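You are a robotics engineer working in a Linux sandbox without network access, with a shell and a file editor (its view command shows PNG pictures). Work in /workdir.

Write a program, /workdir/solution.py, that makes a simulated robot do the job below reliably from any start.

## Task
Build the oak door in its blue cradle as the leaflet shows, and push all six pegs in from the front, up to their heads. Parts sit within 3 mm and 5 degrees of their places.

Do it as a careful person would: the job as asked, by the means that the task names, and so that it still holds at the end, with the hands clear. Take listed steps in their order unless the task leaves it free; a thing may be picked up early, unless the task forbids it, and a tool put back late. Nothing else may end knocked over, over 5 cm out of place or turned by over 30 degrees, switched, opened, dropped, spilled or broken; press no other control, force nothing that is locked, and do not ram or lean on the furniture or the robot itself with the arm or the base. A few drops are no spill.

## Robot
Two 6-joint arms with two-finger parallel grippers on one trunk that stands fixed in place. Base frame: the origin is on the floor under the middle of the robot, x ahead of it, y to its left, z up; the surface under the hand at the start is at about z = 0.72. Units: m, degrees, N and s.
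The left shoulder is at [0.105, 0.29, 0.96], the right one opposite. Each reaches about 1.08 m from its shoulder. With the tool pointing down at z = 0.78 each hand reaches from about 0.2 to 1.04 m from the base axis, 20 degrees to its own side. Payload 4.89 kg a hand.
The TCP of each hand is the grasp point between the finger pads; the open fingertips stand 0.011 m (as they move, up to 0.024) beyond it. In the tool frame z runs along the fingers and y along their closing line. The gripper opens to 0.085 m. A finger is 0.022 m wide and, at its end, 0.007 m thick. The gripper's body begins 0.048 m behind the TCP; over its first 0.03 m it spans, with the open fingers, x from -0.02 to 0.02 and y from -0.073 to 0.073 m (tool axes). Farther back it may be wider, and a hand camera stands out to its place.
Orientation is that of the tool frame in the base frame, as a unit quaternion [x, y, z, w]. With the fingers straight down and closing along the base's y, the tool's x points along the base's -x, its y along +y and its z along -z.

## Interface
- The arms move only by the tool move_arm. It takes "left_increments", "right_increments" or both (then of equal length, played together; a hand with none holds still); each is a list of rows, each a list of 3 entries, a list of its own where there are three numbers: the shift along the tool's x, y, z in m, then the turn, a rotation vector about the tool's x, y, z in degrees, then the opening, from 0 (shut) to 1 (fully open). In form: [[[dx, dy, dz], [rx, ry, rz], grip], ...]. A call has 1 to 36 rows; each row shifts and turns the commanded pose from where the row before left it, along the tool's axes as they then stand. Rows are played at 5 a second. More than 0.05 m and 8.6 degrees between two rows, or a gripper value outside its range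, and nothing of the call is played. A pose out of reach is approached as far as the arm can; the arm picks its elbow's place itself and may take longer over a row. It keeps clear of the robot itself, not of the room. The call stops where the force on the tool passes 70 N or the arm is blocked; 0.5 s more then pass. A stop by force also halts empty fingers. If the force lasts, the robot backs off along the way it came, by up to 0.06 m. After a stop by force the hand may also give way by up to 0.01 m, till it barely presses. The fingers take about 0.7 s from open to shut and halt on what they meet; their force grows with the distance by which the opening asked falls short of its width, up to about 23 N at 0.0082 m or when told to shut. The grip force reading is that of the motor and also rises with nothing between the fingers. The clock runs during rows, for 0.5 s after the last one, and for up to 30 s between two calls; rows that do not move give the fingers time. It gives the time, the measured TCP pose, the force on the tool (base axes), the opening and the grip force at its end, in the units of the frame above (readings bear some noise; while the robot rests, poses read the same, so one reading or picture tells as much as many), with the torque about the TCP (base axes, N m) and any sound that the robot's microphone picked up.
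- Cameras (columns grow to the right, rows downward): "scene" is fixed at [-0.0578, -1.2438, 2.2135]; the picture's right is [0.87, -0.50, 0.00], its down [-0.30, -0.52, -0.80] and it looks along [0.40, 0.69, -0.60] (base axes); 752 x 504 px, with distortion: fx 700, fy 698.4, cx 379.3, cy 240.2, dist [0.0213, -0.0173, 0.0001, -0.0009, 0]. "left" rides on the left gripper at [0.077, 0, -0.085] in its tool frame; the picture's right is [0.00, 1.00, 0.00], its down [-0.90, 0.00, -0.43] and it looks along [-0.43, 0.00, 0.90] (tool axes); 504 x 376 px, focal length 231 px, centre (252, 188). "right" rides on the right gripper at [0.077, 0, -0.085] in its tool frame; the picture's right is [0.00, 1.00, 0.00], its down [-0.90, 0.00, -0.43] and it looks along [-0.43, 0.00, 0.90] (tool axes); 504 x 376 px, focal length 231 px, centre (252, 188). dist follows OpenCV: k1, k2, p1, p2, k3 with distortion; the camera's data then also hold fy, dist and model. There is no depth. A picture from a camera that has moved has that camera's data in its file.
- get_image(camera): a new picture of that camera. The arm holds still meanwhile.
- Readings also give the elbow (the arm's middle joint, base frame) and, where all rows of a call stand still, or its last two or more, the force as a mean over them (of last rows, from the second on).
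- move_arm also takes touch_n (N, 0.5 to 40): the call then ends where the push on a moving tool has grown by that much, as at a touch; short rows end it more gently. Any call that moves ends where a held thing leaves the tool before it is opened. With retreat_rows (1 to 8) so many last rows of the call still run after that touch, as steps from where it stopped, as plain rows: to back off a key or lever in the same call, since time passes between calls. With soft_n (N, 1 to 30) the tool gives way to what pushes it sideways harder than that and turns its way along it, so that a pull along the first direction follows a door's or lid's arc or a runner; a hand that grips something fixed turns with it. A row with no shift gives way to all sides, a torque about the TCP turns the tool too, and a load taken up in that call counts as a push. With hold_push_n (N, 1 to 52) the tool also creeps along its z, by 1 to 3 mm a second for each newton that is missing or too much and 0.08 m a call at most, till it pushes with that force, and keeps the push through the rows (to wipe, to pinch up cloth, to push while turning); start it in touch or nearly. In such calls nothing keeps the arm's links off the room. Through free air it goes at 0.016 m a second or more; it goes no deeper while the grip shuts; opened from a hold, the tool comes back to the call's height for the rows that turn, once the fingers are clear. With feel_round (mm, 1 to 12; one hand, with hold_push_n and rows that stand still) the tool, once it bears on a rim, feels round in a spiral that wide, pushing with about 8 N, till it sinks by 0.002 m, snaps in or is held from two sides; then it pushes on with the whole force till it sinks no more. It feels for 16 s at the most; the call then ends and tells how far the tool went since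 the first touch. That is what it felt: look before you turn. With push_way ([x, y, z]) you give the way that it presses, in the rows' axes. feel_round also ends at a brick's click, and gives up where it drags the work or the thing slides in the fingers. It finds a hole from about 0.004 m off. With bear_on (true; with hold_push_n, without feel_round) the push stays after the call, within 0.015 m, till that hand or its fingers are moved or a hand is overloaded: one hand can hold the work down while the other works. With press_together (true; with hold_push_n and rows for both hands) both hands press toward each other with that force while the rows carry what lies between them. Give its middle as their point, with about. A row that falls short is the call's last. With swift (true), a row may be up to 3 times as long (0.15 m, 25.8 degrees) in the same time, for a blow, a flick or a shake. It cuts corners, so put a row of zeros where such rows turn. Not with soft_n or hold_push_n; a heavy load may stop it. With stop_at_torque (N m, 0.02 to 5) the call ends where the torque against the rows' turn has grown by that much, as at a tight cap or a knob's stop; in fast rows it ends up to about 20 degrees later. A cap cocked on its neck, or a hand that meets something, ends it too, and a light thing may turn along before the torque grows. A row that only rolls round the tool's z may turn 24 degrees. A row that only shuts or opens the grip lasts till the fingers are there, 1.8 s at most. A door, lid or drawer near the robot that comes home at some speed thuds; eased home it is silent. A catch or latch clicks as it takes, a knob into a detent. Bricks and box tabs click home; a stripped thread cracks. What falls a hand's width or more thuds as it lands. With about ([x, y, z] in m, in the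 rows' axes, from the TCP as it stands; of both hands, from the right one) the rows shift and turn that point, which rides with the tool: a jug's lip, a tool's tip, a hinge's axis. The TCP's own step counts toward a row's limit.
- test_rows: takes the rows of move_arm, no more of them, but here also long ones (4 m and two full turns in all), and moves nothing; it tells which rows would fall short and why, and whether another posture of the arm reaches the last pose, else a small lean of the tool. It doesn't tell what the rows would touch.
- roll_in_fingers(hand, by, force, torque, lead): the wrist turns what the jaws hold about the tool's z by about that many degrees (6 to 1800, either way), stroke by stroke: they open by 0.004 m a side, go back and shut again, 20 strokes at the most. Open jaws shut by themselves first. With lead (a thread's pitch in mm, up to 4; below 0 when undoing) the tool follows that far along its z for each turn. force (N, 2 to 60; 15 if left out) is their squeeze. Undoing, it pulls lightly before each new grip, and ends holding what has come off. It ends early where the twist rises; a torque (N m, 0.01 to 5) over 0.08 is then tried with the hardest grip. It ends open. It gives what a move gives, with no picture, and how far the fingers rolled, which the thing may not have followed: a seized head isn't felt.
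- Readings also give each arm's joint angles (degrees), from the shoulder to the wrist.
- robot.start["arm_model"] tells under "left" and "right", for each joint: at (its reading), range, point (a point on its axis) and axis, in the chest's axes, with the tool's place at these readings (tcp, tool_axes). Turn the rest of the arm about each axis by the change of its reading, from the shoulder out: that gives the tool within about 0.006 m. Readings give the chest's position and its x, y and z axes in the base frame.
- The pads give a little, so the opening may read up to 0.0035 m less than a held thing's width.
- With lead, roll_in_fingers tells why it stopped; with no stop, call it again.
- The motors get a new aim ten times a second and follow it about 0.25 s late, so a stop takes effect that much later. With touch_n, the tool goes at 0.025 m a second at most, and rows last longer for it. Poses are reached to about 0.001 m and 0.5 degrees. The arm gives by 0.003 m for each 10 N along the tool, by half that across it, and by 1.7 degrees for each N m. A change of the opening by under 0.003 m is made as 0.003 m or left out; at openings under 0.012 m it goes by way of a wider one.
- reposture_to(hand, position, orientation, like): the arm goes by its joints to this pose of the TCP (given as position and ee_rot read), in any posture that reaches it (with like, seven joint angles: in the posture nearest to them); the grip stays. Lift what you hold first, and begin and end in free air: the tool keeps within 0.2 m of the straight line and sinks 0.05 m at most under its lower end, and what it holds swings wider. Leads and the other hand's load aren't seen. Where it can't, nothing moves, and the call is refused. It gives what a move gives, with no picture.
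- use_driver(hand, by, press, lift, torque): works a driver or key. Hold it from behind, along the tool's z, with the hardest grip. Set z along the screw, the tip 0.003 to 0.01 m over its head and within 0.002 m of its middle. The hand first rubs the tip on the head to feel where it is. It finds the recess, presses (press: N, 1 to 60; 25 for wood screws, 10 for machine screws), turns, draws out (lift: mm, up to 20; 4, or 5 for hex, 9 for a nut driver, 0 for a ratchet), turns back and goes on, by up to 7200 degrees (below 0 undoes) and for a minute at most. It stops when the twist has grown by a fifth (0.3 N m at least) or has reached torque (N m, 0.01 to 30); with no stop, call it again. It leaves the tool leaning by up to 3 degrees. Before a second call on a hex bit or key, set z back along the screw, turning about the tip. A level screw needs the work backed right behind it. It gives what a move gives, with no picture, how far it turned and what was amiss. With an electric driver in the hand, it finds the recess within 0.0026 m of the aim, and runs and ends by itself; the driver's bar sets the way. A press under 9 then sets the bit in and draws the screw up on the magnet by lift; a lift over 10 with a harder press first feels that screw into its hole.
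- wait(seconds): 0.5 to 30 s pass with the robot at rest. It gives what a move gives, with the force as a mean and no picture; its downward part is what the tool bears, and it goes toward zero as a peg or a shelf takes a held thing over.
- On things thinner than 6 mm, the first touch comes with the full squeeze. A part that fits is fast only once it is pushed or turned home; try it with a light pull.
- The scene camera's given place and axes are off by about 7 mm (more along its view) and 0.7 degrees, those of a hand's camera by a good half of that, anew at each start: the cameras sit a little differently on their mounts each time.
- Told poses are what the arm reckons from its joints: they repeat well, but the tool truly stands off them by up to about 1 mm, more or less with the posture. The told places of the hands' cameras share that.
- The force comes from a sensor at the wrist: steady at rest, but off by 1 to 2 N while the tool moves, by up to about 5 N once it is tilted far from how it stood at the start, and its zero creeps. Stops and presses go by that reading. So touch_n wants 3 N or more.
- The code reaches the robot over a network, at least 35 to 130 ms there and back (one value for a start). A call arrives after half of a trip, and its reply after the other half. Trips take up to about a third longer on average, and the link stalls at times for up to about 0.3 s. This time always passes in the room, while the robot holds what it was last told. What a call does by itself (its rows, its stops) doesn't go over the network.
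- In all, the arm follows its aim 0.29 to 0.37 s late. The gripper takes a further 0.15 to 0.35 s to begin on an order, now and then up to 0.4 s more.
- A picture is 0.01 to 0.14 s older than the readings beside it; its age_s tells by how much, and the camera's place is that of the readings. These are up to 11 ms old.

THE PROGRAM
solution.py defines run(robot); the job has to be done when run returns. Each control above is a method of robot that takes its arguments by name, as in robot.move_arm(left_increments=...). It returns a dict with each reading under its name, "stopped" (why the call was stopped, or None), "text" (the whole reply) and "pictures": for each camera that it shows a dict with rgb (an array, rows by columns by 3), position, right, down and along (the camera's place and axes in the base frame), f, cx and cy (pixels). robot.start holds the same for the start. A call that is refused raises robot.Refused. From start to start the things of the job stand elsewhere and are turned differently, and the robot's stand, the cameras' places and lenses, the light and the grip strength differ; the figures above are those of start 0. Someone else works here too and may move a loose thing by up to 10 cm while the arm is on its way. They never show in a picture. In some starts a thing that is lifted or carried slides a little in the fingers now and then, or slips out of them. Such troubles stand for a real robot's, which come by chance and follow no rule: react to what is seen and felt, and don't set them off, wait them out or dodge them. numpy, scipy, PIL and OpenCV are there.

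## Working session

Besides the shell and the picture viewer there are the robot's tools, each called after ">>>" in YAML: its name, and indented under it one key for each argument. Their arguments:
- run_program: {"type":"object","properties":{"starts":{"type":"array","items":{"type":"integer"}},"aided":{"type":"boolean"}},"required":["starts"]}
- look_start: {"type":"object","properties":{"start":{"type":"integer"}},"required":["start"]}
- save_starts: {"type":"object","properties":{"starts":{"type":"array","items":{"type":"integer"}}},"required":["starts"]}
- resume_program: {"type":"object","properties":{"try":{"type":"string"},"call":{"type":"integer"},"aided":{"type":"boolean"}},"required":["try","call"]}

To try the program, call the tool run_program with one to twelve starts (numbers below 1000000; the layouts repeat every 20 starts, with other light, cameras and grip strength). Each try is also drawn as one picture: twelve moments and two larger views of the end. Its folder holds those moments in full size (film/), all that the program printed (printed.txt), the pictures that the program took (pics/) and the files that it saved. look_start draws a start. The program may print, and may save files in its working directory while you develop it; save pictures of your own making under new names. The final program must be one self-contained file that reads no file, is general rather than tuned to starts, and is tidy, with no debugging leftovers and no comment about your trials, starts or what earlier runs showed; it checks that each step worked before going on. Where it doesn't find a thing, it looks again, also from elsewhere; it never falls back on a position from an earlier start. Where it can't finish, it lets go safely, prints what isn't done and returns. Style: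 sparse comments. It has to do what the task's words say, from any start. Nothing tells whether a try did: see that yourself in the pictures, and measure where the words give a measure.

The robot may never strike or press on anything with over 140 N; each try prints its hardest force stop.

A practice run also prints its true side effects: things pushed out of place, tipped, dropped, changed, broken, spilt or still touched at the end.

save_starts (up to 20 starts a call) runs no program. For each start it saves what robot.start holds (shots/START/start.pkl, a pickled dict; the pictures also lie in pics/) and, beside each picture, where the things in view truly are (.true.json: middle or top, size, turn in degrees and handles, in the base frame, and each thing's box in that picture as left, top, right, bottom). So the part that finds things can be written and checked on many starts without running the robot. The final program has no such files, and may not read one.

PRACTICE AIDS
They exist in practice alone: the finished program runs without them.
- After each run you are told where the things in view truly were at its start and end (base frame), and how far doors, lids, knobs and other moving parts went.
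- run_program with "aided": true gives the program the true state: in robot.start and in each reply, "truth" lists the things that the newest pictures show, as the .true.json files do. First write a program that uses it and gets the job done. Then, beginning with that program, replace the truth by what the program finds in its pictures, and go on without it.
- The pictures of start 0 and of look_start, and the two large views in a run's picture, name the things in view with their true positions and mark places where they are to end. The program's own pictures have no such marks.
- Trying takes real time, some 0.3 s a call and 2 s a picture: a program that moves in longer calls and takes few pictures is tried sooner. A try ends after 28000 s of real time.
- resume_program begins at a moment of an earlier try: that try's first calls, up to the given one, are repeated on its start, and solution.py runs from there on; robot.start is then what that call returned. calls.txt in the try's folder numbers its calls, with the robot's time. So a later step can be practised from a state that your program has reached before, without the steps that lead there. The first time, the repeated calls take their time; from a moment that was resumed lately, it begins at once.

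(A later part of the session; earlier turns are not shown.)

```bash
cd /workdir && cat src/h_job.py
```

```text
# ---------------------------------------------------------------- choosing grips

AROUND = [apply(turn(Z, yaw), X) for yaw in range(0, 360, 45)]
WAYS_OUT = [[48 * Z]] + [[reach * way + 8 * Z, reach * way + 48 * Z] for reach in (15, 40) for way in AROUND]
ATTITUDES = [turn(Z, yaw) @ turn(Y, pitch) @ turn(X, roll)
             for yaw in range(0, 360, 30) for pitch in range(-90, 91, 30) for roll in range(0, 360, 30)]


def ranked(plans):
    return sorted((plan for plan in plans if plan.cost < np.inf), key=lambda plan: plan.cost)


class Planner(Bench):
    def way_out(self, part):
        """The offsets by which a part comes free of what holds it, or None where it is hemmed in."""
        for step in STEPS:
            off = apply(inv(self.cradle.pose), part.pose[:3, 3]) - step.pose[:3, 3]
            inside = norm(np.cross(off, step.out)) < 6 and -4 < off @ step.out < norm(step.way[-1])
            if inside and step.shape is part.shape:
                return [offset - step.out * (off @ step.out) for offset in step.way[::-1]]
        if self.racked(part):
            return [-38 * X - 2.5 * Z if part.shape is PEG else 48 * Z]
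        tall = [Body(LEAFLET, self.cradle.pose), *self.placed.values()]
        for way in sorted(WAYS_OUT, key=lambda way: -min(35, spacing(part.shape, [self.along(way[-1]) @ part.pose], tall))):
            offsets = np.linspace(0 * X, way[0], 5)[1:].tolist() + np.linspace(way[0], way[-1], 4).tolist()
            if spacing(part.shape, [self.along(offset) @ part.pose for offset in offsets], self.scene(part)) > -2.5:
                return way
        return None

    def lifting(self, part, tool, width, way):
        """The tool's poses along a way out; it goes higher by as much as the part droops once it is gripped."""
        gripped = tool @ squared(inv(tool) @ part.pose, width)
        droop = max(0, (part.corners() - apply(gripped, part.shape.corners))[:, 2].max() - 3)
        return [self.along(offset) @ tool for offset in way[:-1] + [way[-1] + droop * Z]]

    def effort(self, hand, poses, opening, part):
        """How awkward some tool poses at a part are for a hand; infinite where it can't take them."""
        qs = [hand.chain.joints(T) for T in poses]
        if any(q is None for q in qs):
            return np.inf
        spheres = hand.spheres(qs, opening)
        room = min(clearance(*spheres, self.obstacles(part)), gap(spheres, hand.other.parked) - 25)
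        if room < 0.5:
            return np.inf
        slack = np.minimum(qs - LIMITS[:, 0], LIMITS[:, 1] - qs).min(0)
        across = max(0, -poses[0][1, 3] * hand.chain.mirror[1])
        return max(0, 10 - room) / 4 + np.clip(25 - slack, 0, None).sum() / 8 + across / 300

    def pickings(self, part, plans):
        """Those of some plans by which a part can be taken from where it lies, easiest first."""
        way, found = self.way_out(part), []
        for plan in plans if way else []:
            pose = part.pose @ inv(plan.hold)
            if pose[2, 2] < 0.05:
                poses = [pose, pose @ shift(-STANDOFF * Z)] + self.lifting(part, pose, plan.width, way)
                effort = self.effort(plan.hand, poses, opening_for(part.shape, plan.width), part) + self.doubt()
                found.append(plan._replace(cost=plan.cost + effort))
        return ranked(found)

    def any_plans(self, shape, hands):
        return [Plan(option.cost, hand, option.hold, option.width) for hand in hands for option in any_grips(shape)]

    def seat(self, step, hold):
        """The tool's pose with the part home, or with the fingers at the door where they cover a peg's shaft."""
        proud = 0
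        if step.shape is PEG:
            proud = max(0, apply(inv(hold), box(11, 0, fingertip(10)))[:, 0].max() + 4)
        return self.along(proud * step.out) @ self.goal(step) @ inv(hold) if proud < 10 else None

    def seat_effort(self, hand, part, step, hold, width):
        seat = self.seat(step, hold)
        if seat is None or seat[2, 2] > -0.25:
            return np.inf
        way = [self.along(offset) @ self.goal(step) @ inv(hold) for offset in step.way]
        return self.effort(hand, [seat, seat @ shift(-STANDOFF * Z)] + way, opening_for(part.shape, width), part)

    def open_steps(self, part, steps):
        """The steps that take this part and that no other part is in the way of."""
        others = [other for other in self.loose if other is not part]
        return [step for step in steps if step.shape is part.shape and spacing(
            step.shape, [self.along(share * step.way[-1]) @ self.goal(step) for share in (0, 0.5, 1)], others) > 1]

    def seatings(self, hands, part, steps):
        """The grips with which a part can be brought to a seat, easiest first."""
        plans = []
        for (rank, step), hand, option in itertools.product(enumerate(steps), hands, GRIPS[part.shape]):
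            hold = option.hold @ step.facing
            cost = 10 * rank + option.cost + self.seat_effort(hand, part, step, hold, option.width)
            plans += [Plan(cost, hand, hold @ same, option.width) for same in SYMMETRY[part.shape]]
        return ranked({(p.hand, tuple(p.hold.round(2).flat)): p for p in ranked(plans)[::-1]}.values())

    def meeting(self, part, giving, takings, tries=6):
        """A plan for the taker and a pose of the part at which one hand can pass it to the other, or None."""
        margin = 2 * MARGIN[part.shape]
        middle = apply(self.cradle.pose, (-170, np.clip(-self.cradle.pose[1, 3], -330, 200), 0))

        def spheres(plan):
            balls = hand_balls(round(plan.width + margin))[0]
            centres = [apply(inv(plan.hold), balls[:, :3] - back * Z) for back in (0, 20, STANDOFF)]
            return np.vstack(centres), np.tile(balls[:, 3], 3)

        apart = (t for t in takings if t.hand is not giving.hand and gap(spheres(giving), spheres(t)) > 12)
        for taking in itertools.islice(apart, tries):
            both, options = (giving, taking), []
            for height, attitude in itertools.product((200, 300), ATTITUDES):
                pose = shift(middle + height * Z) @ attitude
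                tools = [pose @ inv(plan.hold) for plan in both]
                if max(tool[2, 2] for tool in tools) > 0.1:
                    continue
                qs = [[plan.hand.chain.joints(tool @ shift(-back * Z)) for back in (0, STANDOFF)]
                      for plan, tool in zip(both, tools)]
                if all(q is not None for q in qs[0] + qs[1]):
                    slack = np.minimum(qs - LIMITS[:, 0], LIMITS[:, 1] - qs).min()
                    options.append((min(slack, 35) - height / 20 - self.doubt(), pose, qs))
            for _, pose, qs in sorted(options, key=lambda option: -option[0])[:30]:
                arms = [plan.hand.spheres(q, plan.width + margin) for plan, q in zip(both, qs)]
                links = [plan.hand.chain.balls(q, ROUGH_HAND[3:]) for plan, q in zip(both, qs)]
                rooms = [clearance(*arm, self.obstacles(part)) for arm in arms]
                rooms += [spacing(part.shape, [pose], self.obstacles(part)), gap(arms[0], links[1]), gap(arms[1], links[0])]
                if min(rooms) > 30:
                    return taking, pose
        return None

    def resting_place(self, hand, steps):
        """An open place on the table for the held part, if possible one from which it can go straight to its seat."""
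        part, options = hand.load, []
        for rest, yaw in itertools.product(QUARTER_TURNS, range(0, 90, 30)):
            attitude = turn(Z, yaw) @ rest
            if (attitude @ inv(hand.hold))[2, 2] < -0.4:
                lo, hi = np.sort(apply(attitude, part.shape.corners), axis=0)[[0, -1]]
                for x, y in itertools.product(np.arange(-302 - lo[0], -60, 45), np.arange(-500 - lo[1], 500 - hi[1], 60)):
                    pose = self.cradle.pose @ shift(x, y, 6 - lo[2]) @ attitude
                    room = spacing(part.shape, [pose], self.scene(part))
                    toppling = 200 + abs(x + 140) + abs(y) / 4 if hi[2] > 30 else 0
                    cost = abs(pose[1, 3]) / 15 - min(room, 100) + toppling + 5 * self.doubt()
                    options += [(cost, pose @ inv(hand.hold))] * int(room > 15)
        opening, held = opening_for(part.shape, hand.width), part.pose
        easy = (T for _, T in sorted(options, key=lambda option: option[0])
                if self.effort(hand, [T, T @ shift(-STANDOFF * Z), shift(50 * Z) @ T], opening, part) < 6)
        tools, finals = list(itertools.islice(easy, 12)), self.seatings(self.hands, part, steps)
        for tool in tools:
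            part.pose = shift(-6 * Z) @ tool @ hand.hold
            if self.pickings(part, finals):
                tools = [tool]
                break
        part.pose = held
        if not tools:
            raise Trouble("there is no room to put the part down")
        return tools[0]

    def lie_of(self, panel):
        """A fallen panel's pose in the cradle's frame, x towards the door and z up, and its length along that x."""
        local = inv(self.cradle.pose) @ panel.pose
        turned = max((T for T in QUARTER_TURNS if abs(T[0, 2]) > 0.5), key=lambda T: (local @ T)[[0, 2], [0, 2]] @ (1, 9))
        return local @ turned, 2 * abs(turned[:3, 0]) @ PANEL.hi

    def easiest(self, part, opening, path):
        """The hand that best takes a path given in the cradle's frame, with its poses, or None."""
        options = [(hand, self.cradle.pose @ np.array(path) @ flip) for hand in self.hands for flip in SYMMETRY[STILE]]
        costs = [self.effort(hand, poses, opening, part) + self.doubt() for hand, poses in options]
        return options[np.argmin(costs)] if min(costs) < np.inf else None


# ---------------------------------------------------------------- handling parts

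LANE = -110


class Handler(Planner):
    def pick(self, part, plan):
        hand, giver = plan.hand, self.holder()
        if not giver:
            self.park(hand.other)
        self.move(hand, part.pose @ inv(plan.hold) @ shift(-STANDOFF * Z), opening_for(part.shape, plan.width))
        before, scene, views = part.pose, self.scene(), [hand.look()]
        if giver:
            views.append(giver.look())
            self.find_in_fingers(giver, views)
        elif part.shape is STILE:
            hand.claim = [hand.chain.joints(part.pose @ inv(plan.hold))]
            views += filter(None, [self.glance(hand.other, part.pose[:3, 3], 0, 38, 330)])
            hand.claim = []
            snap(views, part, scene, lattice((0, 110), 1), part.pose, 0.01)
        snap(views, part, scene, lattice((6, 6), 1), reluctance=0.05)
        fit(views, {part: (1.5, 0.5)}, scene, reaches=COARSE[1:], arm_error=(0.2, 0.04))
        if giver:
            giver.hold = inv(giver.pose) @ part.pose
        if support(views, part, scene)[0] < 0.27 or abs(part.corners() - apply(before, part.shape.corners)).max() > 12:
            raise Trouble("the part isn't where it was")
        grasp = part.pose @ inv(plan.hold)
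        hand.slide(grasp @ shift(-0.75 * STANDOFF * Z), 6)
        hand.aim = between(hand.aim, hand.pose, 0.6)
        hand.slide(grasp, 5, touch_n=8)
        self.take(part, plan)

    def take(self, part, plan):
        """Closes the fingers on a part and lifts it free."""
        hand, giver, opening = plan.hand, self.holder(), plan.hand.opening
        way = self.way_out(part) or WAYS_OUT[0]
        if norm((hand.pose - part.pose @ inv(plan.hold))[:3, 3]) < 4:
            hand.set_opening(0)
        slant = np.sqrt(1.001 - abs(plan.hold[1, :3]).max() ** 2)
        if not -7.5 < hand.width - plan.width < 2 + 14 * slant or hand.width < 6:
            hand.set_opening(opening)
            hand.back_off()
            raise Trouble("the fingers didn't close on the part")
        if giver:
            self.release(giver)
        lifting = self.lifting(part, hand.aim, plan.width, way)
        hand.load, hand.hold = part, squared(inv(hand.pose) @ part.pose, plan.width)
        if giver:
            return self.park(giver)
        self.park(hand.other)
        for pose in lifting:
            if hand.slide(pose, 6, touch_n=20):
                self.release(hand)
                raise Trouble("the part didn't come free")

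    def release(self, hand):
        opening = opening_for(hand.load.shape, hand.width)
        hand.load = None
        hand.set_opening(opening)
        hand.back_off()

    def find_in_fingers(self, hand, views):
        """Searches the ways in which a part can slide between the pads; gives how firmly its pose is then known."""
        part, pads = hand.load, hand.pose @ shift((fingertip(hand.width) - 8) * Z)
        size = norm(part.shape.hi)
        reach, turning, step = (3.5, 25, 0.5) if part.shape is PEG else (30, 12, 2)
        slides = lattice((reach, 0, reach, 0, turning), (step, 1, step, 1, np.degrees(step / size), 1))
        slides[:, [0, 2]] -= np.round(0.6 * reach * pads[2, [0, 2]] / step) * step
        part.pose = hand.pose @ hand.hold
        others = self.scene(part)
        if snap(views, part, others, slides, pads, 0.1) < 0.45 and part.shape is not PEG:
            swung = [Body(part.shape, pads @ turn(Y, angle) @ inv(pads) @ part.pose) for angle in range(-60, 61, 20)]
            scores = [[snap(views, body, others, slides, pads, 0.03) for _ in range(2)][1] for body in swung]
            if max(scores) > snap(views, part, others, lattice([0])) + 0.05:
                part.pose = swung[np.argmax(scores)].pose
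        return firmness((step, 0.7, step, 0.12, np.degrees(1.3 * step / size), 0.12), inv(pads) @ part.pose)

    def carry(self, hand, goal):
        """Takes the load to a pose by a lane in front of the cradle, where it stays within reach if it falls."""
        for tool in (hand.pose, goal) if norm((hand.pose - goal)[:3, 3]) > 90 else ():
            behind = apply(inv(self.cradle.pose), (tool @ hand.hold)[:3, 3])[0] - LANE
            hand.travel(behind > 35 and hand.route(self.along(-behind * X) @ tool, self.obstacles()) or [])
        self.move(hand, goal)

    def hand_over(self, giver, steps):
        """Passes the held part to the other hand, for its seat or for a better grip of this one."""
        part, taker = giver.load, giver.other
        giving, finals = Plan(0, giver, giver.hold, giver.width), self.seatings(self.hands, part, steps)
        found = self.meeting(part, giving, finals, 40)
        if not found:
            options = ranked(self.any_plans(part.shape, [taker]))[:400:3]
            meetings = (self.meeting(part, giving, [option]) for option in options)
            found = next((m for m in meetings if m and self.meeting(part, m[0], finals)), None)
        if found:
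            self.park(taker)
            self.carry(giver, found[1] @ inv(giver.hold))
            self.pick(part, found[0])
        return bool(found)

    def set_down(self, hand, steps=()):
        tool = self.resting_place(hand, steps)
        self.park(hand.other)
        self.move(hand, shift(40 * Z) @ tool)
        hand.slide(tool, 6, touch_n=5)
        hand.slide(shift(-15 * Z) @ hand.aim, 2, touch_n=4)
        self.release(hand)

    def feel_down(self, hand, opening, above, touching):
        self.park(hand.other)
        self.park(hand)
        self.move(hand, above, opening)
        hand.slide(between(above, touching, 0.8), 6)
        if not hand.slide(between(above, touching, 1.25), 2, touch_n=4):
            raise Trouble("the fingertips found nothing to bear on")

    def rake(self, panel):
        """Draws a fallen panel off the cradle by the edge of its raised field; tells whether it could be tried."""
        lie, length = self.lie_of(panel)
        draw = (apply(inv(self.cradle.pose), panel.corners())[:, 0].max() - PLATE_FRONT + 12) / max(lie[0, 0], 0.7)
        lean = turn(Z, np.degrees(np.arctan2(lie[1, 0], lie[0, 0]))) @ pad_at(35, 0, 1)
        points = apply(lie, [(length / 2 - 10, 0, 40), (length / 2 - 10, 0, 8), (length / 2 - 10 - draw, 0, 7)])
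        found = self.easiest(panel, 1, [shift(point) @ lean for point in points])
        drawn = self.along(-draw * X) @ panel.pose
        if not found or spacing(PANEL, [drawn], [part for part in self.loose if part is not panel]) < 0:
            return False
        hand, (above, start, end) = found
        self.feel_down(hand, 0, above, start)
        hand.slide(end @ inv(start) @ hand.aim, 3, touch_n=15)
        self.take_stock()
        return True

    def tip_up(self, panel):
        """Pushes a flat panel against the cradle, tips it up on one pad and takes it; tells whether it could be tried."""
        lie, length = self.lie_of(panel)
        behind = apply(inv(self.cradle.pose), panel.corners())[:, 0].min() - 7
        pivot, (arc, raised) = shift(PLATE_FRONT, np.clip(lie[1, 3], -170, 170), 5.4), tipping_arc(length)
        path = [shift(behind, lie[1, 3], height) @ pad_at(18, 2.5, WIDE) for height in (45, 5.4)]
        found = self.easiest(panel, WIDE, path + [pivot @ T for T in arc])
        if not found:
            return False
        hand, (above, start, *arc) = found
        self.feel_down(hand, WIDE, above, start)
        level = shift((hand.aim - start)[2, 3] * Z + 0.7 * Z)
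        hand.slide(level @ start, 2)
        hand.slide(level @ self.along(25 * X) @ arc[0], 3, touch_n=6)
        short = (hand.aim - arc[0])[:3, 3] @ self.cradle.pose[:3, 0] + 2
        if abs(short) > 4 or lie[0, 0] < 0.98:
            self.take_stock()
            return True
        level = level @ self.along(short * X)
        hand.follow([hand.aim] + [level @ T for T in arc], 4)
        panel.pose = level @ self.cradle.pose @ pivot @ raised @ inv(self.cradle.pose @ lie) @ panel.pose
        self.take(panel, Plan(0, hand, inv(hand.aim) @ panel.pose, 14))
        return True


# ---------------------------------------------------------------- the job

AIMS = [(0, 0), (0, 0), (0, 1.5), (0, -1.5), (1.5, 0), (-1.5, 0)]


class Job(Handler):
    def fetch(self, steps):
        """Picks up a part for one of these steps, if possible with a grip that takes it to its seat."""
        def turn_of(part):
            wanted = [step.shape for step in steps].index(part.shape)
            in_seat = any(norm((part.pose - self.goal(step))[:3, 3]) < 30 for step in steps)
            return not in_seat, wanted, part.pose[0, 3] - part.pose[1, 3] / 9

        parts = [p for p in self.loose if p.pose[2, 3] > 0 and any(p.shape is step.shape for step in steps)]
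        finals = {}
        for part in sorted(parts, key=turn_of):
            finals[part] = self.seatings(self.hands, part, self.open_steps(part, steps))
            for plan in self.pickings(part, finals[part]):
                return self.pick(part, plan)
        for part in sorted(finals, key=lambda part: not finals[part]):
            plans = self.pickings(part, self.any_plans(part.shape, self.hands))
            passable = (plan for plan in plans[:60] if part.shape is not PEG and self.meeting(part, plan, finals[part]))
            for plan in itertools.chain(passable, plans):
                return self.pick(part, plan)
        if not any(self.free_up(part) for part in finals):
            raise Trouble(f"no hand can take a part for the {steps[0].name}")

    def free_up(self, part):
        """Does something about a part that no hand can take as it lies; tells whether there was anything to try."""
        if part.shape is PANEL:
            on_cradle = apply(inv(self.cradle.pose), part.corners())[:, 0].max() > PLATE_FRONT + 2
            if self.rake(part) if on_cradle else self.tip_up(part):
                return True
        near = {other: spacing(other.shape, [other.pose], [part]) for other in self.loose if other is not part}
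        for other in sorted(near, key=near.get):
            if near[other] < 75 and other.shape is not PEG:
                for plan in self.pickings(other, self.any_plans(other.shape, self.hands)):
                    self.pick(other, plan)
                    return True
        return False

    def over(self, hand, step, offset):
        return self.along(offset) @ self.goal(step) @ inv(hand.hold)

    def witness(self, hand, step):
        """This hand's view and the other hand's, which looks along the closing line."""
        part, seat = hand.load, self.seat(step, hand.hold)
        point = part.pose[:3, 3] - (abs(step.out) @ part.shape.hi - 3) * step.out
        sideways = abs(hand.pose[:3, 1] @ self.cradle.pose[:3, 1]) > 0.7
        way = (76 * hand.chain.mirror[1], 22, 200) if sideways else (0, 20, 260)
        hand.claim = [q for q in map(hand.chain.joints, (seat, seat @ shift(-STANDOFF * Z))) if q is not None]
        other = self.glance(hand.other, point, *way, self.scene(part) + [Body(hand_shape(round(hand.width)), hand.pose)])
        hand.claim = []
        return [hand.look()] + [other] * bool(other)

    def locate(self, hand, views):
        """Measures the held part against the door; tells how far it is from where it was thought to be."""
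        part, before = hand.load, hand.load.corners()
        if self.measure(views, part, self.find_in_fingers(hand, views)) < 0.2:
            raise Trouble("the part doesn't show in the fingers")
        turn_right(views, part, self.scene())
        hand.hold = inv(hand.pose) @ part.pose
        return abs(part.corners() - before).max()

    def line_up(self, hand, step):
        if step.shape is PEG:
            return self.line_up_peg(hand, step)
        for _ in range(3):
            self.carry(hand, self.over(hand, step, step.way[0]))
            if self.locate(hand, self.witness(hand, step)) < 5 or not self.can_seat(hand, step):
                break

    def line_up_peg(self, hand, step):
        """A peg shows poorly against the door, so it is measured against the bare table first."""
        peg = hand.load
        across = sorted(range(-160, 161, 40), key=lambda y: abs(y - step.pose[1, 3]))
        tools = [self.cradle.pose @ shift(-180, y, 25) @ inv(hand.hold) for y in across]
        self.move(hand, next((T for T in tools if self.effort(hand, [T], 20, peg) < 5), tools[0]))
        views = [hand.look()]
        fit(views, {peg: self.find_in_fingers(hand, views)}, self.scene(), arm_error=(0.01, 0.002))
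        hand.hold = inv(hand.pose) @ peg.pose
        if self.can_seat(hand, step):
            self.move(hand, self.over(hand, step, step.way[0]))
            view = hand.look()
            self.measure([view])
            hand.hold = inv(hand.pose) @ view.hand.pose @ hand.hold

    def can_seat(self, hand, step):
        return self.seat_effort(hand, hand.load, step, hand.hold, hand.width) < np.inf

    def place(self, hand, step):
        """Lines the held part up by eye and pushes it home; after a miss it backs off and looks again."""
        part = hand.load
        for offset in AIMS:
            self.line_up(hand, step)
            if not self.can_seat(hand, step):
                return
            home = self.insert(hand, step, offset @ np.array([Y, np.cross(step.out, Y)]))
            if home and (step.shape is PEG or self.looks_seated(hand, step)):
                self.release(hand)
                return self.check(step, part, [hand.look() for hand in self.hands])
            for point in step.way[::-1]:
                pose = self.over(hand, step, point)
                if (pose - hand.pose)[:3, 3] @ self.along(step.out)[:3, 3] > -3:
                    hand.slide(pose, 5, touch_n=20)
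        raise Trouble(f"the {step.name} doesn't go in")

    def insert(self, hand, step, aside):
        *way, last = [self.over(hand, step, point + aside) for point in step.way]
        if any(hand.slide(pose, 4, touch_n=6) for pose in way):
            return False
        hand.settle(last, self.along(8 * step.out)[:3, 3], 0.6 if step.shape is PEG else 1)
        seat, out = self.seat(step, hand.hold), self.along(step.out)[:3, 3]

        def short():
            return out @ (hand.pose - seat)[:3, 3] + step.sway

        def push(force):
            return hand.slide(shift(-(short() + 3 + step.sway / 2) * out) @ hand.aim, 2.5, touch_n=force)

        home = 3.5 + 0.6 * step.sway
        push(6)
        if step.shape is PEG and short() > 17:
            return False
        # Each stop leaves the hand where the chamfers have steered it, so a new push goes on from there.
        for force in (10, 13, 13) if short() > home or step.shape is PEG else ():
            if not push(force) or short() < home:
                break
        if short() > home and step.shape is not PEG:
            hand.play([hand.aim] * 3, hold_push_n=10, feel_round=3, push_way=(-out @ hand.aim[:3, :3]).tolist())
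            hand.aim = hand.pose
            push(12)
        return short() < home

    def looks_seated(self, hand, step):
        """Whether the part has come along with the hand, so that it is safe to let go."""
        self.locate(hand, [hand.look(), hand.other.look()])
        return norm((hand.load.pose - self.goal(step))[:3, 3]) < 6

    def check(self, step, part, views):
        """Counts a step as done if its part shows in its seat."""
        part.pose = self.goal(step)
        snap(views, part, self.scene(), np.outer(range(-1, 16), np.r_[step.out, 0, 0, 0]), self.cradle.pose, 0.02)
        if self.measure(views, part, (2, 0.6)) < (IN_SIGHT if step.shape is PEG else 0.25):
            raise Trouble(f"the {step.name} doesn't show in its place")
        turn_right(views, part, self.scene())
        off = (part.corners() - apply(self.goal(step), part.shape.corners)) @ self.cradle.pose[:3, :3]
        if (off @ step.out).max() < (4.5 if step.shape is PANEL else 2) and abs(off).max() < 5:
            self.loose.remove(part)
            self.placed[step] = part

    def advance(self, steps):
        """Does the next thing that one of these steps needs."""
        hand = self.holder()
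        if hand is None:
            return self.fetch(steps)
        part = hand.load
        steps = self.open_steps(part, steps)
        for step in steps:
            effort, same = min(((self.seat_effort(hand, part, step, hand.hold @ same, hand.width), same)
                                for same in SYMMETRY[part.shape]), key=lambda option: option[0])
            if effort < np.inf:
                hand.hold, part.pose = hand.hold @ same, part.pose @ same
                return self.place(hand, step)
        if not (steps and part.shape is not PEG and self.hand_over(hand, steps)):
            self.set_down(hand, steps)

    def due(self):
        """The steps left in the first stage that isn't finished."""
        return next(filter(None, ([step for step in stage if step not in self.placed] for stage in STAGES)), [])

    def recover(self, steps):
        if self.holder() and self.setbacks % 3 == 0:
            self.set_down(self.holder(), steps)
        if not self.holder():
            self.take_stock()

    def build(self):
        troubled = False
        for _ in range(100):
            steps, done = self.due(), len(self.placed)
            if not steps:
                return
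            try:
                (self.recover if troubled else self.advance)(steps)
                troubled = False
            except Trouble:
                troubled, self.setbacks = True, self.setbacks + 1
                if self.setbacks > 9:
                    raise
            if len(self.placed) > done:
                self.setbacks = 0

    def finish(self):
        """Puts down whatever is held and takes the hands away, as far as that can be done."""
        for action, hand in itertools.product((self.put_away, self.withdraw, self.park), self.hands):
            with suppress(Trouble, self.robot.Refused):
                action(hand)

    def put_away(self, hand):
        if hand.load:
            self.set_down(hand)


def run(robot):
    job = Job(robot)
    try:
        job.survey()
        job.build()
    except (Trouble, robot.Refused) as trouble:
        print("Stopped:", trouble)
    job.finish()
    left = [step.name for step in STEPS if step not in job.placed]
    print("Not done: " + ", ".join(left) if left else "The door is built and all six pegs are in.")
```

```bash
cd /workdir && cat dev/pg3.py; echo ------; cat dev/pg.py; echo ------; cat dev/wrap.py; echo -----; cat dev/ed.py; echo ----; cat dev/t7.py; echo ----; cat dev/sum2.sh; cat dev/dev.sh; cat dev/mk.sh
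```

```text
exec(open('/workdir/dev/pg2.py').read().split("if __name__=='__main__':\n    R")[0])
def find2(view,pose,W,marks,blur=.7,sat=1.5,norm_blur=2,rel=.3):
    g=view.image[...,1]
    rise=np.tanh(cv2.Sobel(cv2.GaussianBlur(g,(0,0),blur),-1,0,1)/(cv2.GaussianBlur(g,(0,0),norm_blur)+10)/sat)
    head=view.camera(); head[:3,3]=apply(pose,-11*X)
    slides=lattice((0,6,0,25),(1,.2,1,.5,1,1))
    poses=head@twist(slides)@inv(head)@pose
    seen=cv2.remap(rise,view.project(apply(poses,marks)).astype(np.float32),None,cv2.INTER_CUBIC)
    b=(seen@W-rel*norm(slides/(1,6,1,25,1,1),axis=1)).argmax(); return poses[b],slides[b],seen[b]
data=[];rest=[]
for x in cases():
    v,B,pads,prior=load_case(x); d=pickle.load(open(f'{x[0]}/fit{x[1]:03d}.pkl','rb')); T=d.get('truth')
    if not T:
        if x[3]: rest.append((x,v,prior))
        continue
    T=T['things'] if isinstance(T,dict) else T
    t=min((t for t in T if 'peg' in t['name']),key=lambda t:norm(np.array(t['centre'])*1000-prior[:3,3]))
    c=np.array(t['centre'])*1000
    if norm(c-prior[:3,3])<15 and x[3]: data.append((x,v,prior,c,t['tilt']))
print(len(data),len(rest))
pit=lambda T:-np.degrees(np.arcsin(T[2,0]))
A=[(19.5,0,2.1),(-2.5,4.3,5),(-2.5,-4.3,5),(-19.5,2,-5),(-19.5,-2,-5)]
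if __name__=='__main__':
  for name,kw in dict(a=dict(W=(2,.7,.7,-1,-1),marks=A),b=dict(W=(2,.3,.3,-1,-1),marks=A),c=dict(W=(2,0,0,-1,-1),marks=A),d=dict(W=(2,.5,.5,-1,-1),marks=A,norm_blur=4),e=dict(W=(2,.5,.5,-1,-1),marks=A,norm_blur=4,sat=3,rel=.15)).items():
    R=[];Q=[]
    for x,v,prior,c,tilt in data:
        p,s,seen=find2(v,prior,**kw); tilt=min(tilt%90,90-tilt%90); sight=prior[:3,3]-v.eye(); sight/=norm(sight); up=np.cross(sight,Y); e=p[:3,3]-c
        R.append([e[0],e[2],e@up,abs(pit(p))-tilt,pit(p)])
    for x,v,prior in rest:
        p,s,seen=find2(v,prior,**kw); Q.append([s[1],pit(p),seen@kw['W']])
    R,Q=np.array(R),np.array(Q); print(name,'med',np.median(R,0),'sd',R.std(0),'max',abs(R).max(0),'| rest med',np.median(Q,0),'min',Q.min(0),'max',Q.max(0))
------
exec(open('/workdir/dev/ld.py').read())
import glob,re
def cases():
    out=[]
    for d in sorted(glob.glob('/workdir/runs/02[1-9]_start*')+glob.glob('/workdir/runs/03*_start*')):
        if not os.path.exists(d+'/log.txt'): continue
        L=open(d+'/log.txt').read().split('\n'); fresh=False
        for i,l in enumerate(L):
            if l.startswith('== pick'): fresh=True
            if l.startswith('  slid') and 'views 1' in l and ' peg ' in L[i+1]:
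                s=[float(x) for x in re.findall(r'-?\d+\.\d*',l)[:3]]
                nxt=next((m for m in L[i+1:] if 'INSERT' in m or m.startswith('==')),'')
                out.append((d,int(L[i+1].split()[0][3:]),s,fresh,' ok ' in nxt)); fresh=False
    return out
if __name__=='__main__':
    c=cases(); print(len(c),sum(x[3] for x in c),sum(x[3] and x[4] for x in c))
    for x in c:
        if x[3] and (abs(x[2][2])>5 or abs(x[2][0])>2 or abs(x[2][1])>2 or not x[4]): print(x[0][-11:],*x[1:])
------


# ======== development logging
import pickle, traceback, time, os
np.set_printoptions(suppress=True, linewidth=220, precision=2)
_log = open("log.txt", "w"); _n = {"calls": 0, "fit": 0, "job": None, "t0": time.time()}
NM = {STILE: "stile", END_RAIL: "end", CENTRE_RAIL: "centre", PANEL: "panel", PEG: "peg", CRADLE: "cradle"}
def log(*a): print(*a, file=_log, flush=True)
def rel(T):
    return untwist(inv(_n["job"].cradle.pose) @ T)
class Spy:
    def __init__(s, r): s.r = r; s.start = r.start; s.Refused = r.Refused
    def __getattr__(s, k):
        def f(**kw):
            _n["calls"] += 1; rep = getattr(s.r, k)(**kw); _n["rep"] = rep
            if "truth" in rep and k == "get_image": _n["truth"] = rep["truth"]
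            return rep
        return f
_play = Hand.play
def play(self, poses, **o):
    try: st = _play(self, poses, **o)
    except Trouble: log("   #%d lost at" % _n["calls"], rel(self.pose)[:3].round(0), _n["rep"]["stopped"], "of", len(poses), "thud" * ("thud" in _n["rep"]["text"])); raise
    rep = _n["rep"]
    snd = [l for l in rep["text"].split("\n") if any(w in l.lower() for w in ("sound", "heard", "click", "thud"))]
    log("   #%d t%.0f %s n%d" % (_n["calls"], rep["clock"], self.side[0], len(poses)), "at", rel(self.pose)[:3].round(1), "err", (self.pose - poses[-1])[:3, 3].round(1),
        "%.1f°" % norm(untwist(inv(self.pose) @ poses[-1])[3:]), "F", self.force.round(1), "w%.1f" % self.width, o or "", (st or "")[:90], *snd)
    return st
Hand.play = play
def overlay(view, bodies, scene, sc=2):
    im = cv2.resize(view.image.astype(np.uint8)[:, :, ::-1], None, fx=sc, fy=sc, interpolation=cv2.INTER_CUBIC)
    for i, b in enumerate(bodies):
        P, D = view.outline(b, scene)
        a, c = [(view.project(P + q * .25 * D) + .5) * sc - .5 for q in (-1, 1)]
        for p, q in zip(a, c): cv2.line(im, tuple((p * 16).astype(int)), tuple((q * 16).astype(int)), (0, 255, 0) if i == 0 else (255, 255, 0), 1, cv2.LINE_AA, 4)
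    return cv2.rotate(im, cv2.ROTATE_180)
SHAPES = {v: k for k, v in list(globals().items()) if isinstance(v, Shape)}
def pack(views, bodies):
    return dict(views=[dict(rgb=v.image.astype(np.uint8), f=v.focal, c=v.centre, side=int(v.mount is _n["job"].hands[1].mount), mount=v.mount.pose, hands=[b.pose for b in v.hands], w=v.widths) for v in views],
                bodies=[(SHAPES.get(b.shape), b.pose) for b in bodies])
_look = Hand.look
def look(self, *a):
    v = _look(self, *a); v.widths = [round(h.width) for h in (self, self.other)]; return v
Hand.look = look
_fit = fit
def fit(views, loose, scene, anchors=(), *a, **kw):
    job = _n["job"]
    if not job.seen or _n.get("quiet") or len(views) > 3: return _fit(views, loose, scene, anchors, *a, **kw)
    _n["fit"] += 1; before = {b: b.pose for b in list(loose) + [v.hand for v in views]}
    everything = list(dict.fromkeys(list(loose) + list(anchors) + scene)); data = pack(views, everything); data.update(truth=_n.get("truth"), n=len(loose), anchors=len(anchors), sig=list(loose.values()))
    pickle.dump(data, open("fit%03d.pkl" % _n["fit"], "wb"))
    out = _fit(views, loose, scene, anchors, *a, **kw)
    for b in loose:
        if b.shape and b is list(loose)[0]: log("  fit%03d" % _n["fit"], NM.get(b.shape), rel(b.pose).round(1), "moved", np.r_[(b.pose - before[b])[:3, 3], untwist(inv(before[b]) @ b.pose)[3:]].round(1), "sup", np.round([support([v], b, scene) for v in views], 2).tolist())
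    if 0: log("         views moved", *[np.r_[(v.hand.pose - before[v.hand])[:3, 3], untwist(inv(before[v.hand]) @ v.hand.pose)[3:]].round(2) for v in views])
    for i, v in enumerate(views): cv2.imwrite("fit%03d_%d.jpg" % (_n["fit"], i), overlay(v, [b for b in list(loose) + list(anchors) if b.shape], list(loose)[:1] + scene))
    return out
_pick = Job.pick
def pick(self, part, plan):
    G = part.pose @ inv(plan.hold)
    log("== pick", NM[part.shape], plan.hand.side, "giver" * bool(plan.hand.other.load), "cost %.1f w%.0f z" % (plan.cost, plan.width), G[:3, 2], "cam", G[:3, 0], "real %.0fs" % (time.time() - _n["t0"]))
    return _pick(self, part, plan)
Job.pick = pick
_place = Job.place
def place(self, hand, step):
    G = self.goal(step) @ inv(hand.hold); log("== place", step.name, hand.side, "z", G[:3, 2], "cam", G[:3, 0]); return _place(self, hand, step)
Job.place = place
_fif = Job.find_in_fingers
def fif(self, hand, views):
    b = hand.load.pose; pads = hand.pose @ shift((fingertip(hand.width) - 8) * Z); out = _fif(self, hand, views)
    log("  slid", untwist(inv(pads) @ hand.load.pose @ inv(b) @ pads)[[0, 2, 4]].round(1), "views", len(views)); return out
Job.find_in_fingers = fif
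_insert = Job.insert
def insert(self, hand, step, aside):
    ok = _insert(self, hand, step, aside); log("  INSERT", step.name, "ok" if ok else "MISS", "goal", rel(self.goal(step))[:3].round(1), "part", rel(hand.load.pose)[:3].round(1)); return ok
Job.insert = insert
_check = Job.check
def check(self, step, part, views):
    _check(self, step, part, views); log("  CHECK", step.name, "ok" if step in self.placed else "BAD", untwist(inv(self.goal(step)) @ part.pose).round(1))
Job.check = check
def dump_state(job, name):
    st = dict(cradle=job.cradle.pose.tolist(), loose=[(SHAPES[b.shape], b.pose.tolist()) for b in job.loose], racks=[(SHAPES[b.shape], b.pose.tolist()) for b in job.racks],
              placed={s.name: b.pose.tolist() for s, b in job.placed.items()}, call=_n["calls"],
              hands=[dict(mount=h.mount.pose.tolist(), aim=h.aim.tolist(), opening=h.opening, brink=h.brink, load=job.loose.index(h.load) if h.load else None, hold=None if h.hold is None else h.hold.tolist()) for h in job.hands])
    pickle.dump(st, open(name, "wb"))
_advance = Job.advance
def advance(self, step):
    dump_state(self, "state%03d.pkl" % _n["calls"]); return _advance(self, step)
Job.advance = advance
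_tour = Job.tour
def tour(self, *a):
    dump_state(self, "state%03d.pkl" % _n["calls"]) if self.loose else None
    v = _tour(self, *a); _n["tours"] = _n.get("tours", 0) + 1; d = pack(v, self.scene()); d["truth"] = _n.get("truth"); pickle.dump(d, open("tour%d.pkl" % _n["tours"], "wb")); return v
Job.tour = tour
_hfind = Hunt.find
def hfind(self, part, known):
    ok = _hfind(self, part, known); log("  HUNT", NM[part.shape], ok, "tour", _n["tours"], rel(part.pose)[:3].round(0), "up", part.pose[2, :3], "sup %.2f agree %.2f" % (support(self.views, part, known)[0], self.agreement(part.shape, part.pose[None])[0])); return ok
Hunt.find = hfind
def note(name):
    f = getattr(Job, name)
    def g(self, *a, **k):
        log("== " + name, "real %.0fs" % (time.time() - _n["t0"])); out = f(self, *a, **k)
        if out is not None: log("  ", name, "->", out)
        return out
    setattr(Job, name, g)
for name in ("hand_over", "set_down", "take_stock", "looks_seated", "rake", "tip_up", "free_up", "inspect"):
    if hasattr(Job, name): note(name)
DROPS = {} #DROPS
_travel = Hand.travel
def travel(self, route):
    job = _n["job"]; steps = job.due(); key = steps[0].name if steps else None
    if self.load and key in DROPS and key not in _n and route:
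        if _n["rng"].random() < DROPS[key]:
            _n[key] = 1
            path = [self.aim] + sum((p for p, _ in route), []); end = path[-1]; k = int(_n["rng"].integers(max(1, len(path) // 5), len(path)))
            self.follow(path[:k + 1], 25); log("  DROP", key, "from", rel(self.load.pose)[:3].round(0))
            part, self.load = self.load, None; self.opening = self.width + 8
            self.follow(path[k:k + 6] + path[min(k + 5, len(path) - 1):][:1], 12); self.play([self.aim] * 5); self.opening = 0; self.play([self.aim] * 4)
            self.load = part; self.mind_load(""); self.load.pose = self.pose @ self.hold
            return self.travel(self.route(end, job.obstacles()))
    return _travel(self, route)
Hand.travel = travel
_init = Job.__init__
def init(self, robot): _n["job"] = self; _n["rng"] = np.random.default_rng(int(robot.start["pictures"]["left"]["rgb"].sum())); _init(self, robot)
Job.__init__ = init
_trouble = Trouble.__init__
def trouble(self, *a): log("!! TROUBLE", *a); Exception.__init__(self, *a)
Trouble.__init__ = trouble
_run = run
def run(robot):
    try: _run(Spy(robot))
    except Exception: log(traceback.format_exc()); print(traceback.format_exc()[-300:])
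    log("done real %.0fs" % (time.time() - _n["t0"]))
-----
def sub(path,a,b,n=1):
    s=open(path).read(); assert s.count(a)>=1,(path,a); open(path,'w').write(s.replace(a,b) if n==0 else s.replace(a,b,n))
def cut(path,a,b,new):
    s=open(path).read(); i=s.index(a); j=len(s) if b is None else s.index(b,i); open(path,'w').write(s[:i]+new+s[j:])
A,B,C,D,E,F,G,H=['/workdir/src/'+n for n in 'a_shapes.py b_arm.py c_vision.py d_hand.py e_find.py f_steps.py g_bench.py h_job.py'.split()]
----
exec(open('/workdir/dev/ld.py').read())
class R: pass
def world(k):
    robot=R(); robot.start=pickle.load(open(f'/workdir/shots/{k}/start.pkl','rb'))
    job=Job(robot); C=job.cradle.pose=trueC(k); job.seen=True
    for t in json.load(open(f'/workdir/shots/{k}/pics/000_left.true.json'))['things']:
        if 'stile' in t['name']: job.loose.append(Body(STILE,shift(np.array(t['centre'])*1000+.5*Z)@turn(Z,t['yaw']+90)@turn(Y,t['tilt'])))
    for sh,p in [(END_RAIL,(-180,290,103)),(END_RAIL,(-80,290,103)),(CENTRE_RAIL,(20,290,103)),(PANEL,(-50,-320,78.5)),(PANEL,(30,-320,78.5))]+[(PEG,(-149.3,-425+38*i,33)) for i in range(6)]:
        job.loose.append(Body(sh,C@shift(p)@turn(Y,-4*(sh is PEG)))); job.racks.append(Body(RACKS[sh],C@shift(p)))
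    for h in job.hands: h.brink=C[0,3]-250
    return job
OUT=[]
def play(self,poses,**o):
    self.aim=self.pose=poses[-1]; q=self.chain.joints(self.pose); self.angles=self.angles if q is None else q
    if self.opening>0: self.width=self.opening
    else: self.width=self.want
    if self.load: self.load.pose=self.pose@self.hold
    if o.get('touch_n') and self.load and self.sj.step_out is not None: pass
Hand.play=play; Hand.look=lambda self,*a: 'view'
snap=lambda *a,**k:1; fit=lambda *a,**k:None; support=lambda *a:(1,1)
turn_right=lambda *a:None; Job.measure=lambda *a:1; Job.find_in_fingers=lambda *a:None
class FV:
    def __init__(s,h): s.hand=Body(None,h.pose)
Hand.look=lambda self,*a: FV(self)
_pick=Job.pick
def pick(self,part,plan):
    plan.hand.want=plan.width; plan.hand.sj=self; self.step_out=None; OUT.append('%s%s%.1f'%('>'*bool(plan.hand.other.load),plan.hand.side[0],plan.cost)); return _pick(self,part,plan)
Job.pick=pick
def insert(self,hand,step,aside): hand.play([self.seat(step,hand.hold)]); return True
Job.insert=insert
_w=Job.witness
def witness(self,hand,step):
    v=_w(self,hand,step); OUT.append('' if len(v)>1 else '(NONE)'); return v
Job.witness=witness
_sd=Job.set_down
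def sd(self,*a): OUT.append('DOWN'); return _sd(self,*a)
Job.set_down=sd
def dry(job,n=60):
    for h in job.hands: job.park(h)
    for _ in range(n):
        steps=job.due(); done=len(job.placed)
        if not steps: break
        try: job.advance(steps)
        except Trouble as e: OUT.append(steps[0].name+' !! '+str(e)); break
        if len(job.placed)>done: OUT.append('|')
if __name__=='__main__':
  for k in map(int,sys.argv[1:]):
    job=world(k); t=time.time(); OUT.clear(); dry(job)
    print(k,' '.join(filter(None,OUT)),round(time.time()-t,1),flush=True)
----
#!/bin/bash
# one compact line per event
for d in "$@"; do echo "## $d $(tail -1 $d/log.txt)"; grep -v "^    [a-z_~^]" $d/log.txt | sed 's/\[ */[/g; s/  */ /g; s/\. / /g; s/\.\]/]/g' | awk '
/DROP/{printf "\n %s", $0; ev=1; next} /lost at/{printf "\n NATURAL%s", $0; ev=1; next}
/HUNT/{k=$2 $3 $6 $7 $8; if (k!=last) printf " |H %s %s%s %s %s", $2, ($3=="True"?"":"NO"), $6, $7, $8; last=k; next}
/^== pick/{ if ($5=="giver") printf " |ho"; else if (ev) printf " |pick %s %s c%s %s", $3, substr($4,1,1), $6, $7; next}
/TROUBLE/{ if ($0!~/slipped/) {sub(/!! TROUBLE /,""); printf " |!!%s", substr($0,1,28)}; next}
/^== (set_down|rake|tip_up)/{printf " |%s", $2; next} /MISS/{printf " |MISS"; next} /BAD/{printf " |BAD"; next} /Error|Refused/{printf " |%s", $0; next} /seated -> False/{printf " |unseated"; next}
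/stopped in row.*(block|passed)/{printf " |BLOCK"; next}
/CHECK.* ok/{n++; ev=0} END{print "\n  placed",n}' | cut -c1-420 | grep -v "^$"; done
cd /workdir; sh dev/mk.sh; cat /tmp/lib.py dev/wrap.py | sed "s/^DROPS = {} #DROPS/DROPS = ${1:-dict()}/" > solution.py; python3 -c "exec(open('/tmp/lib.py').read())"
cd /workdir; cat src/[a-z]_*.py > /tmp/lib.py
```

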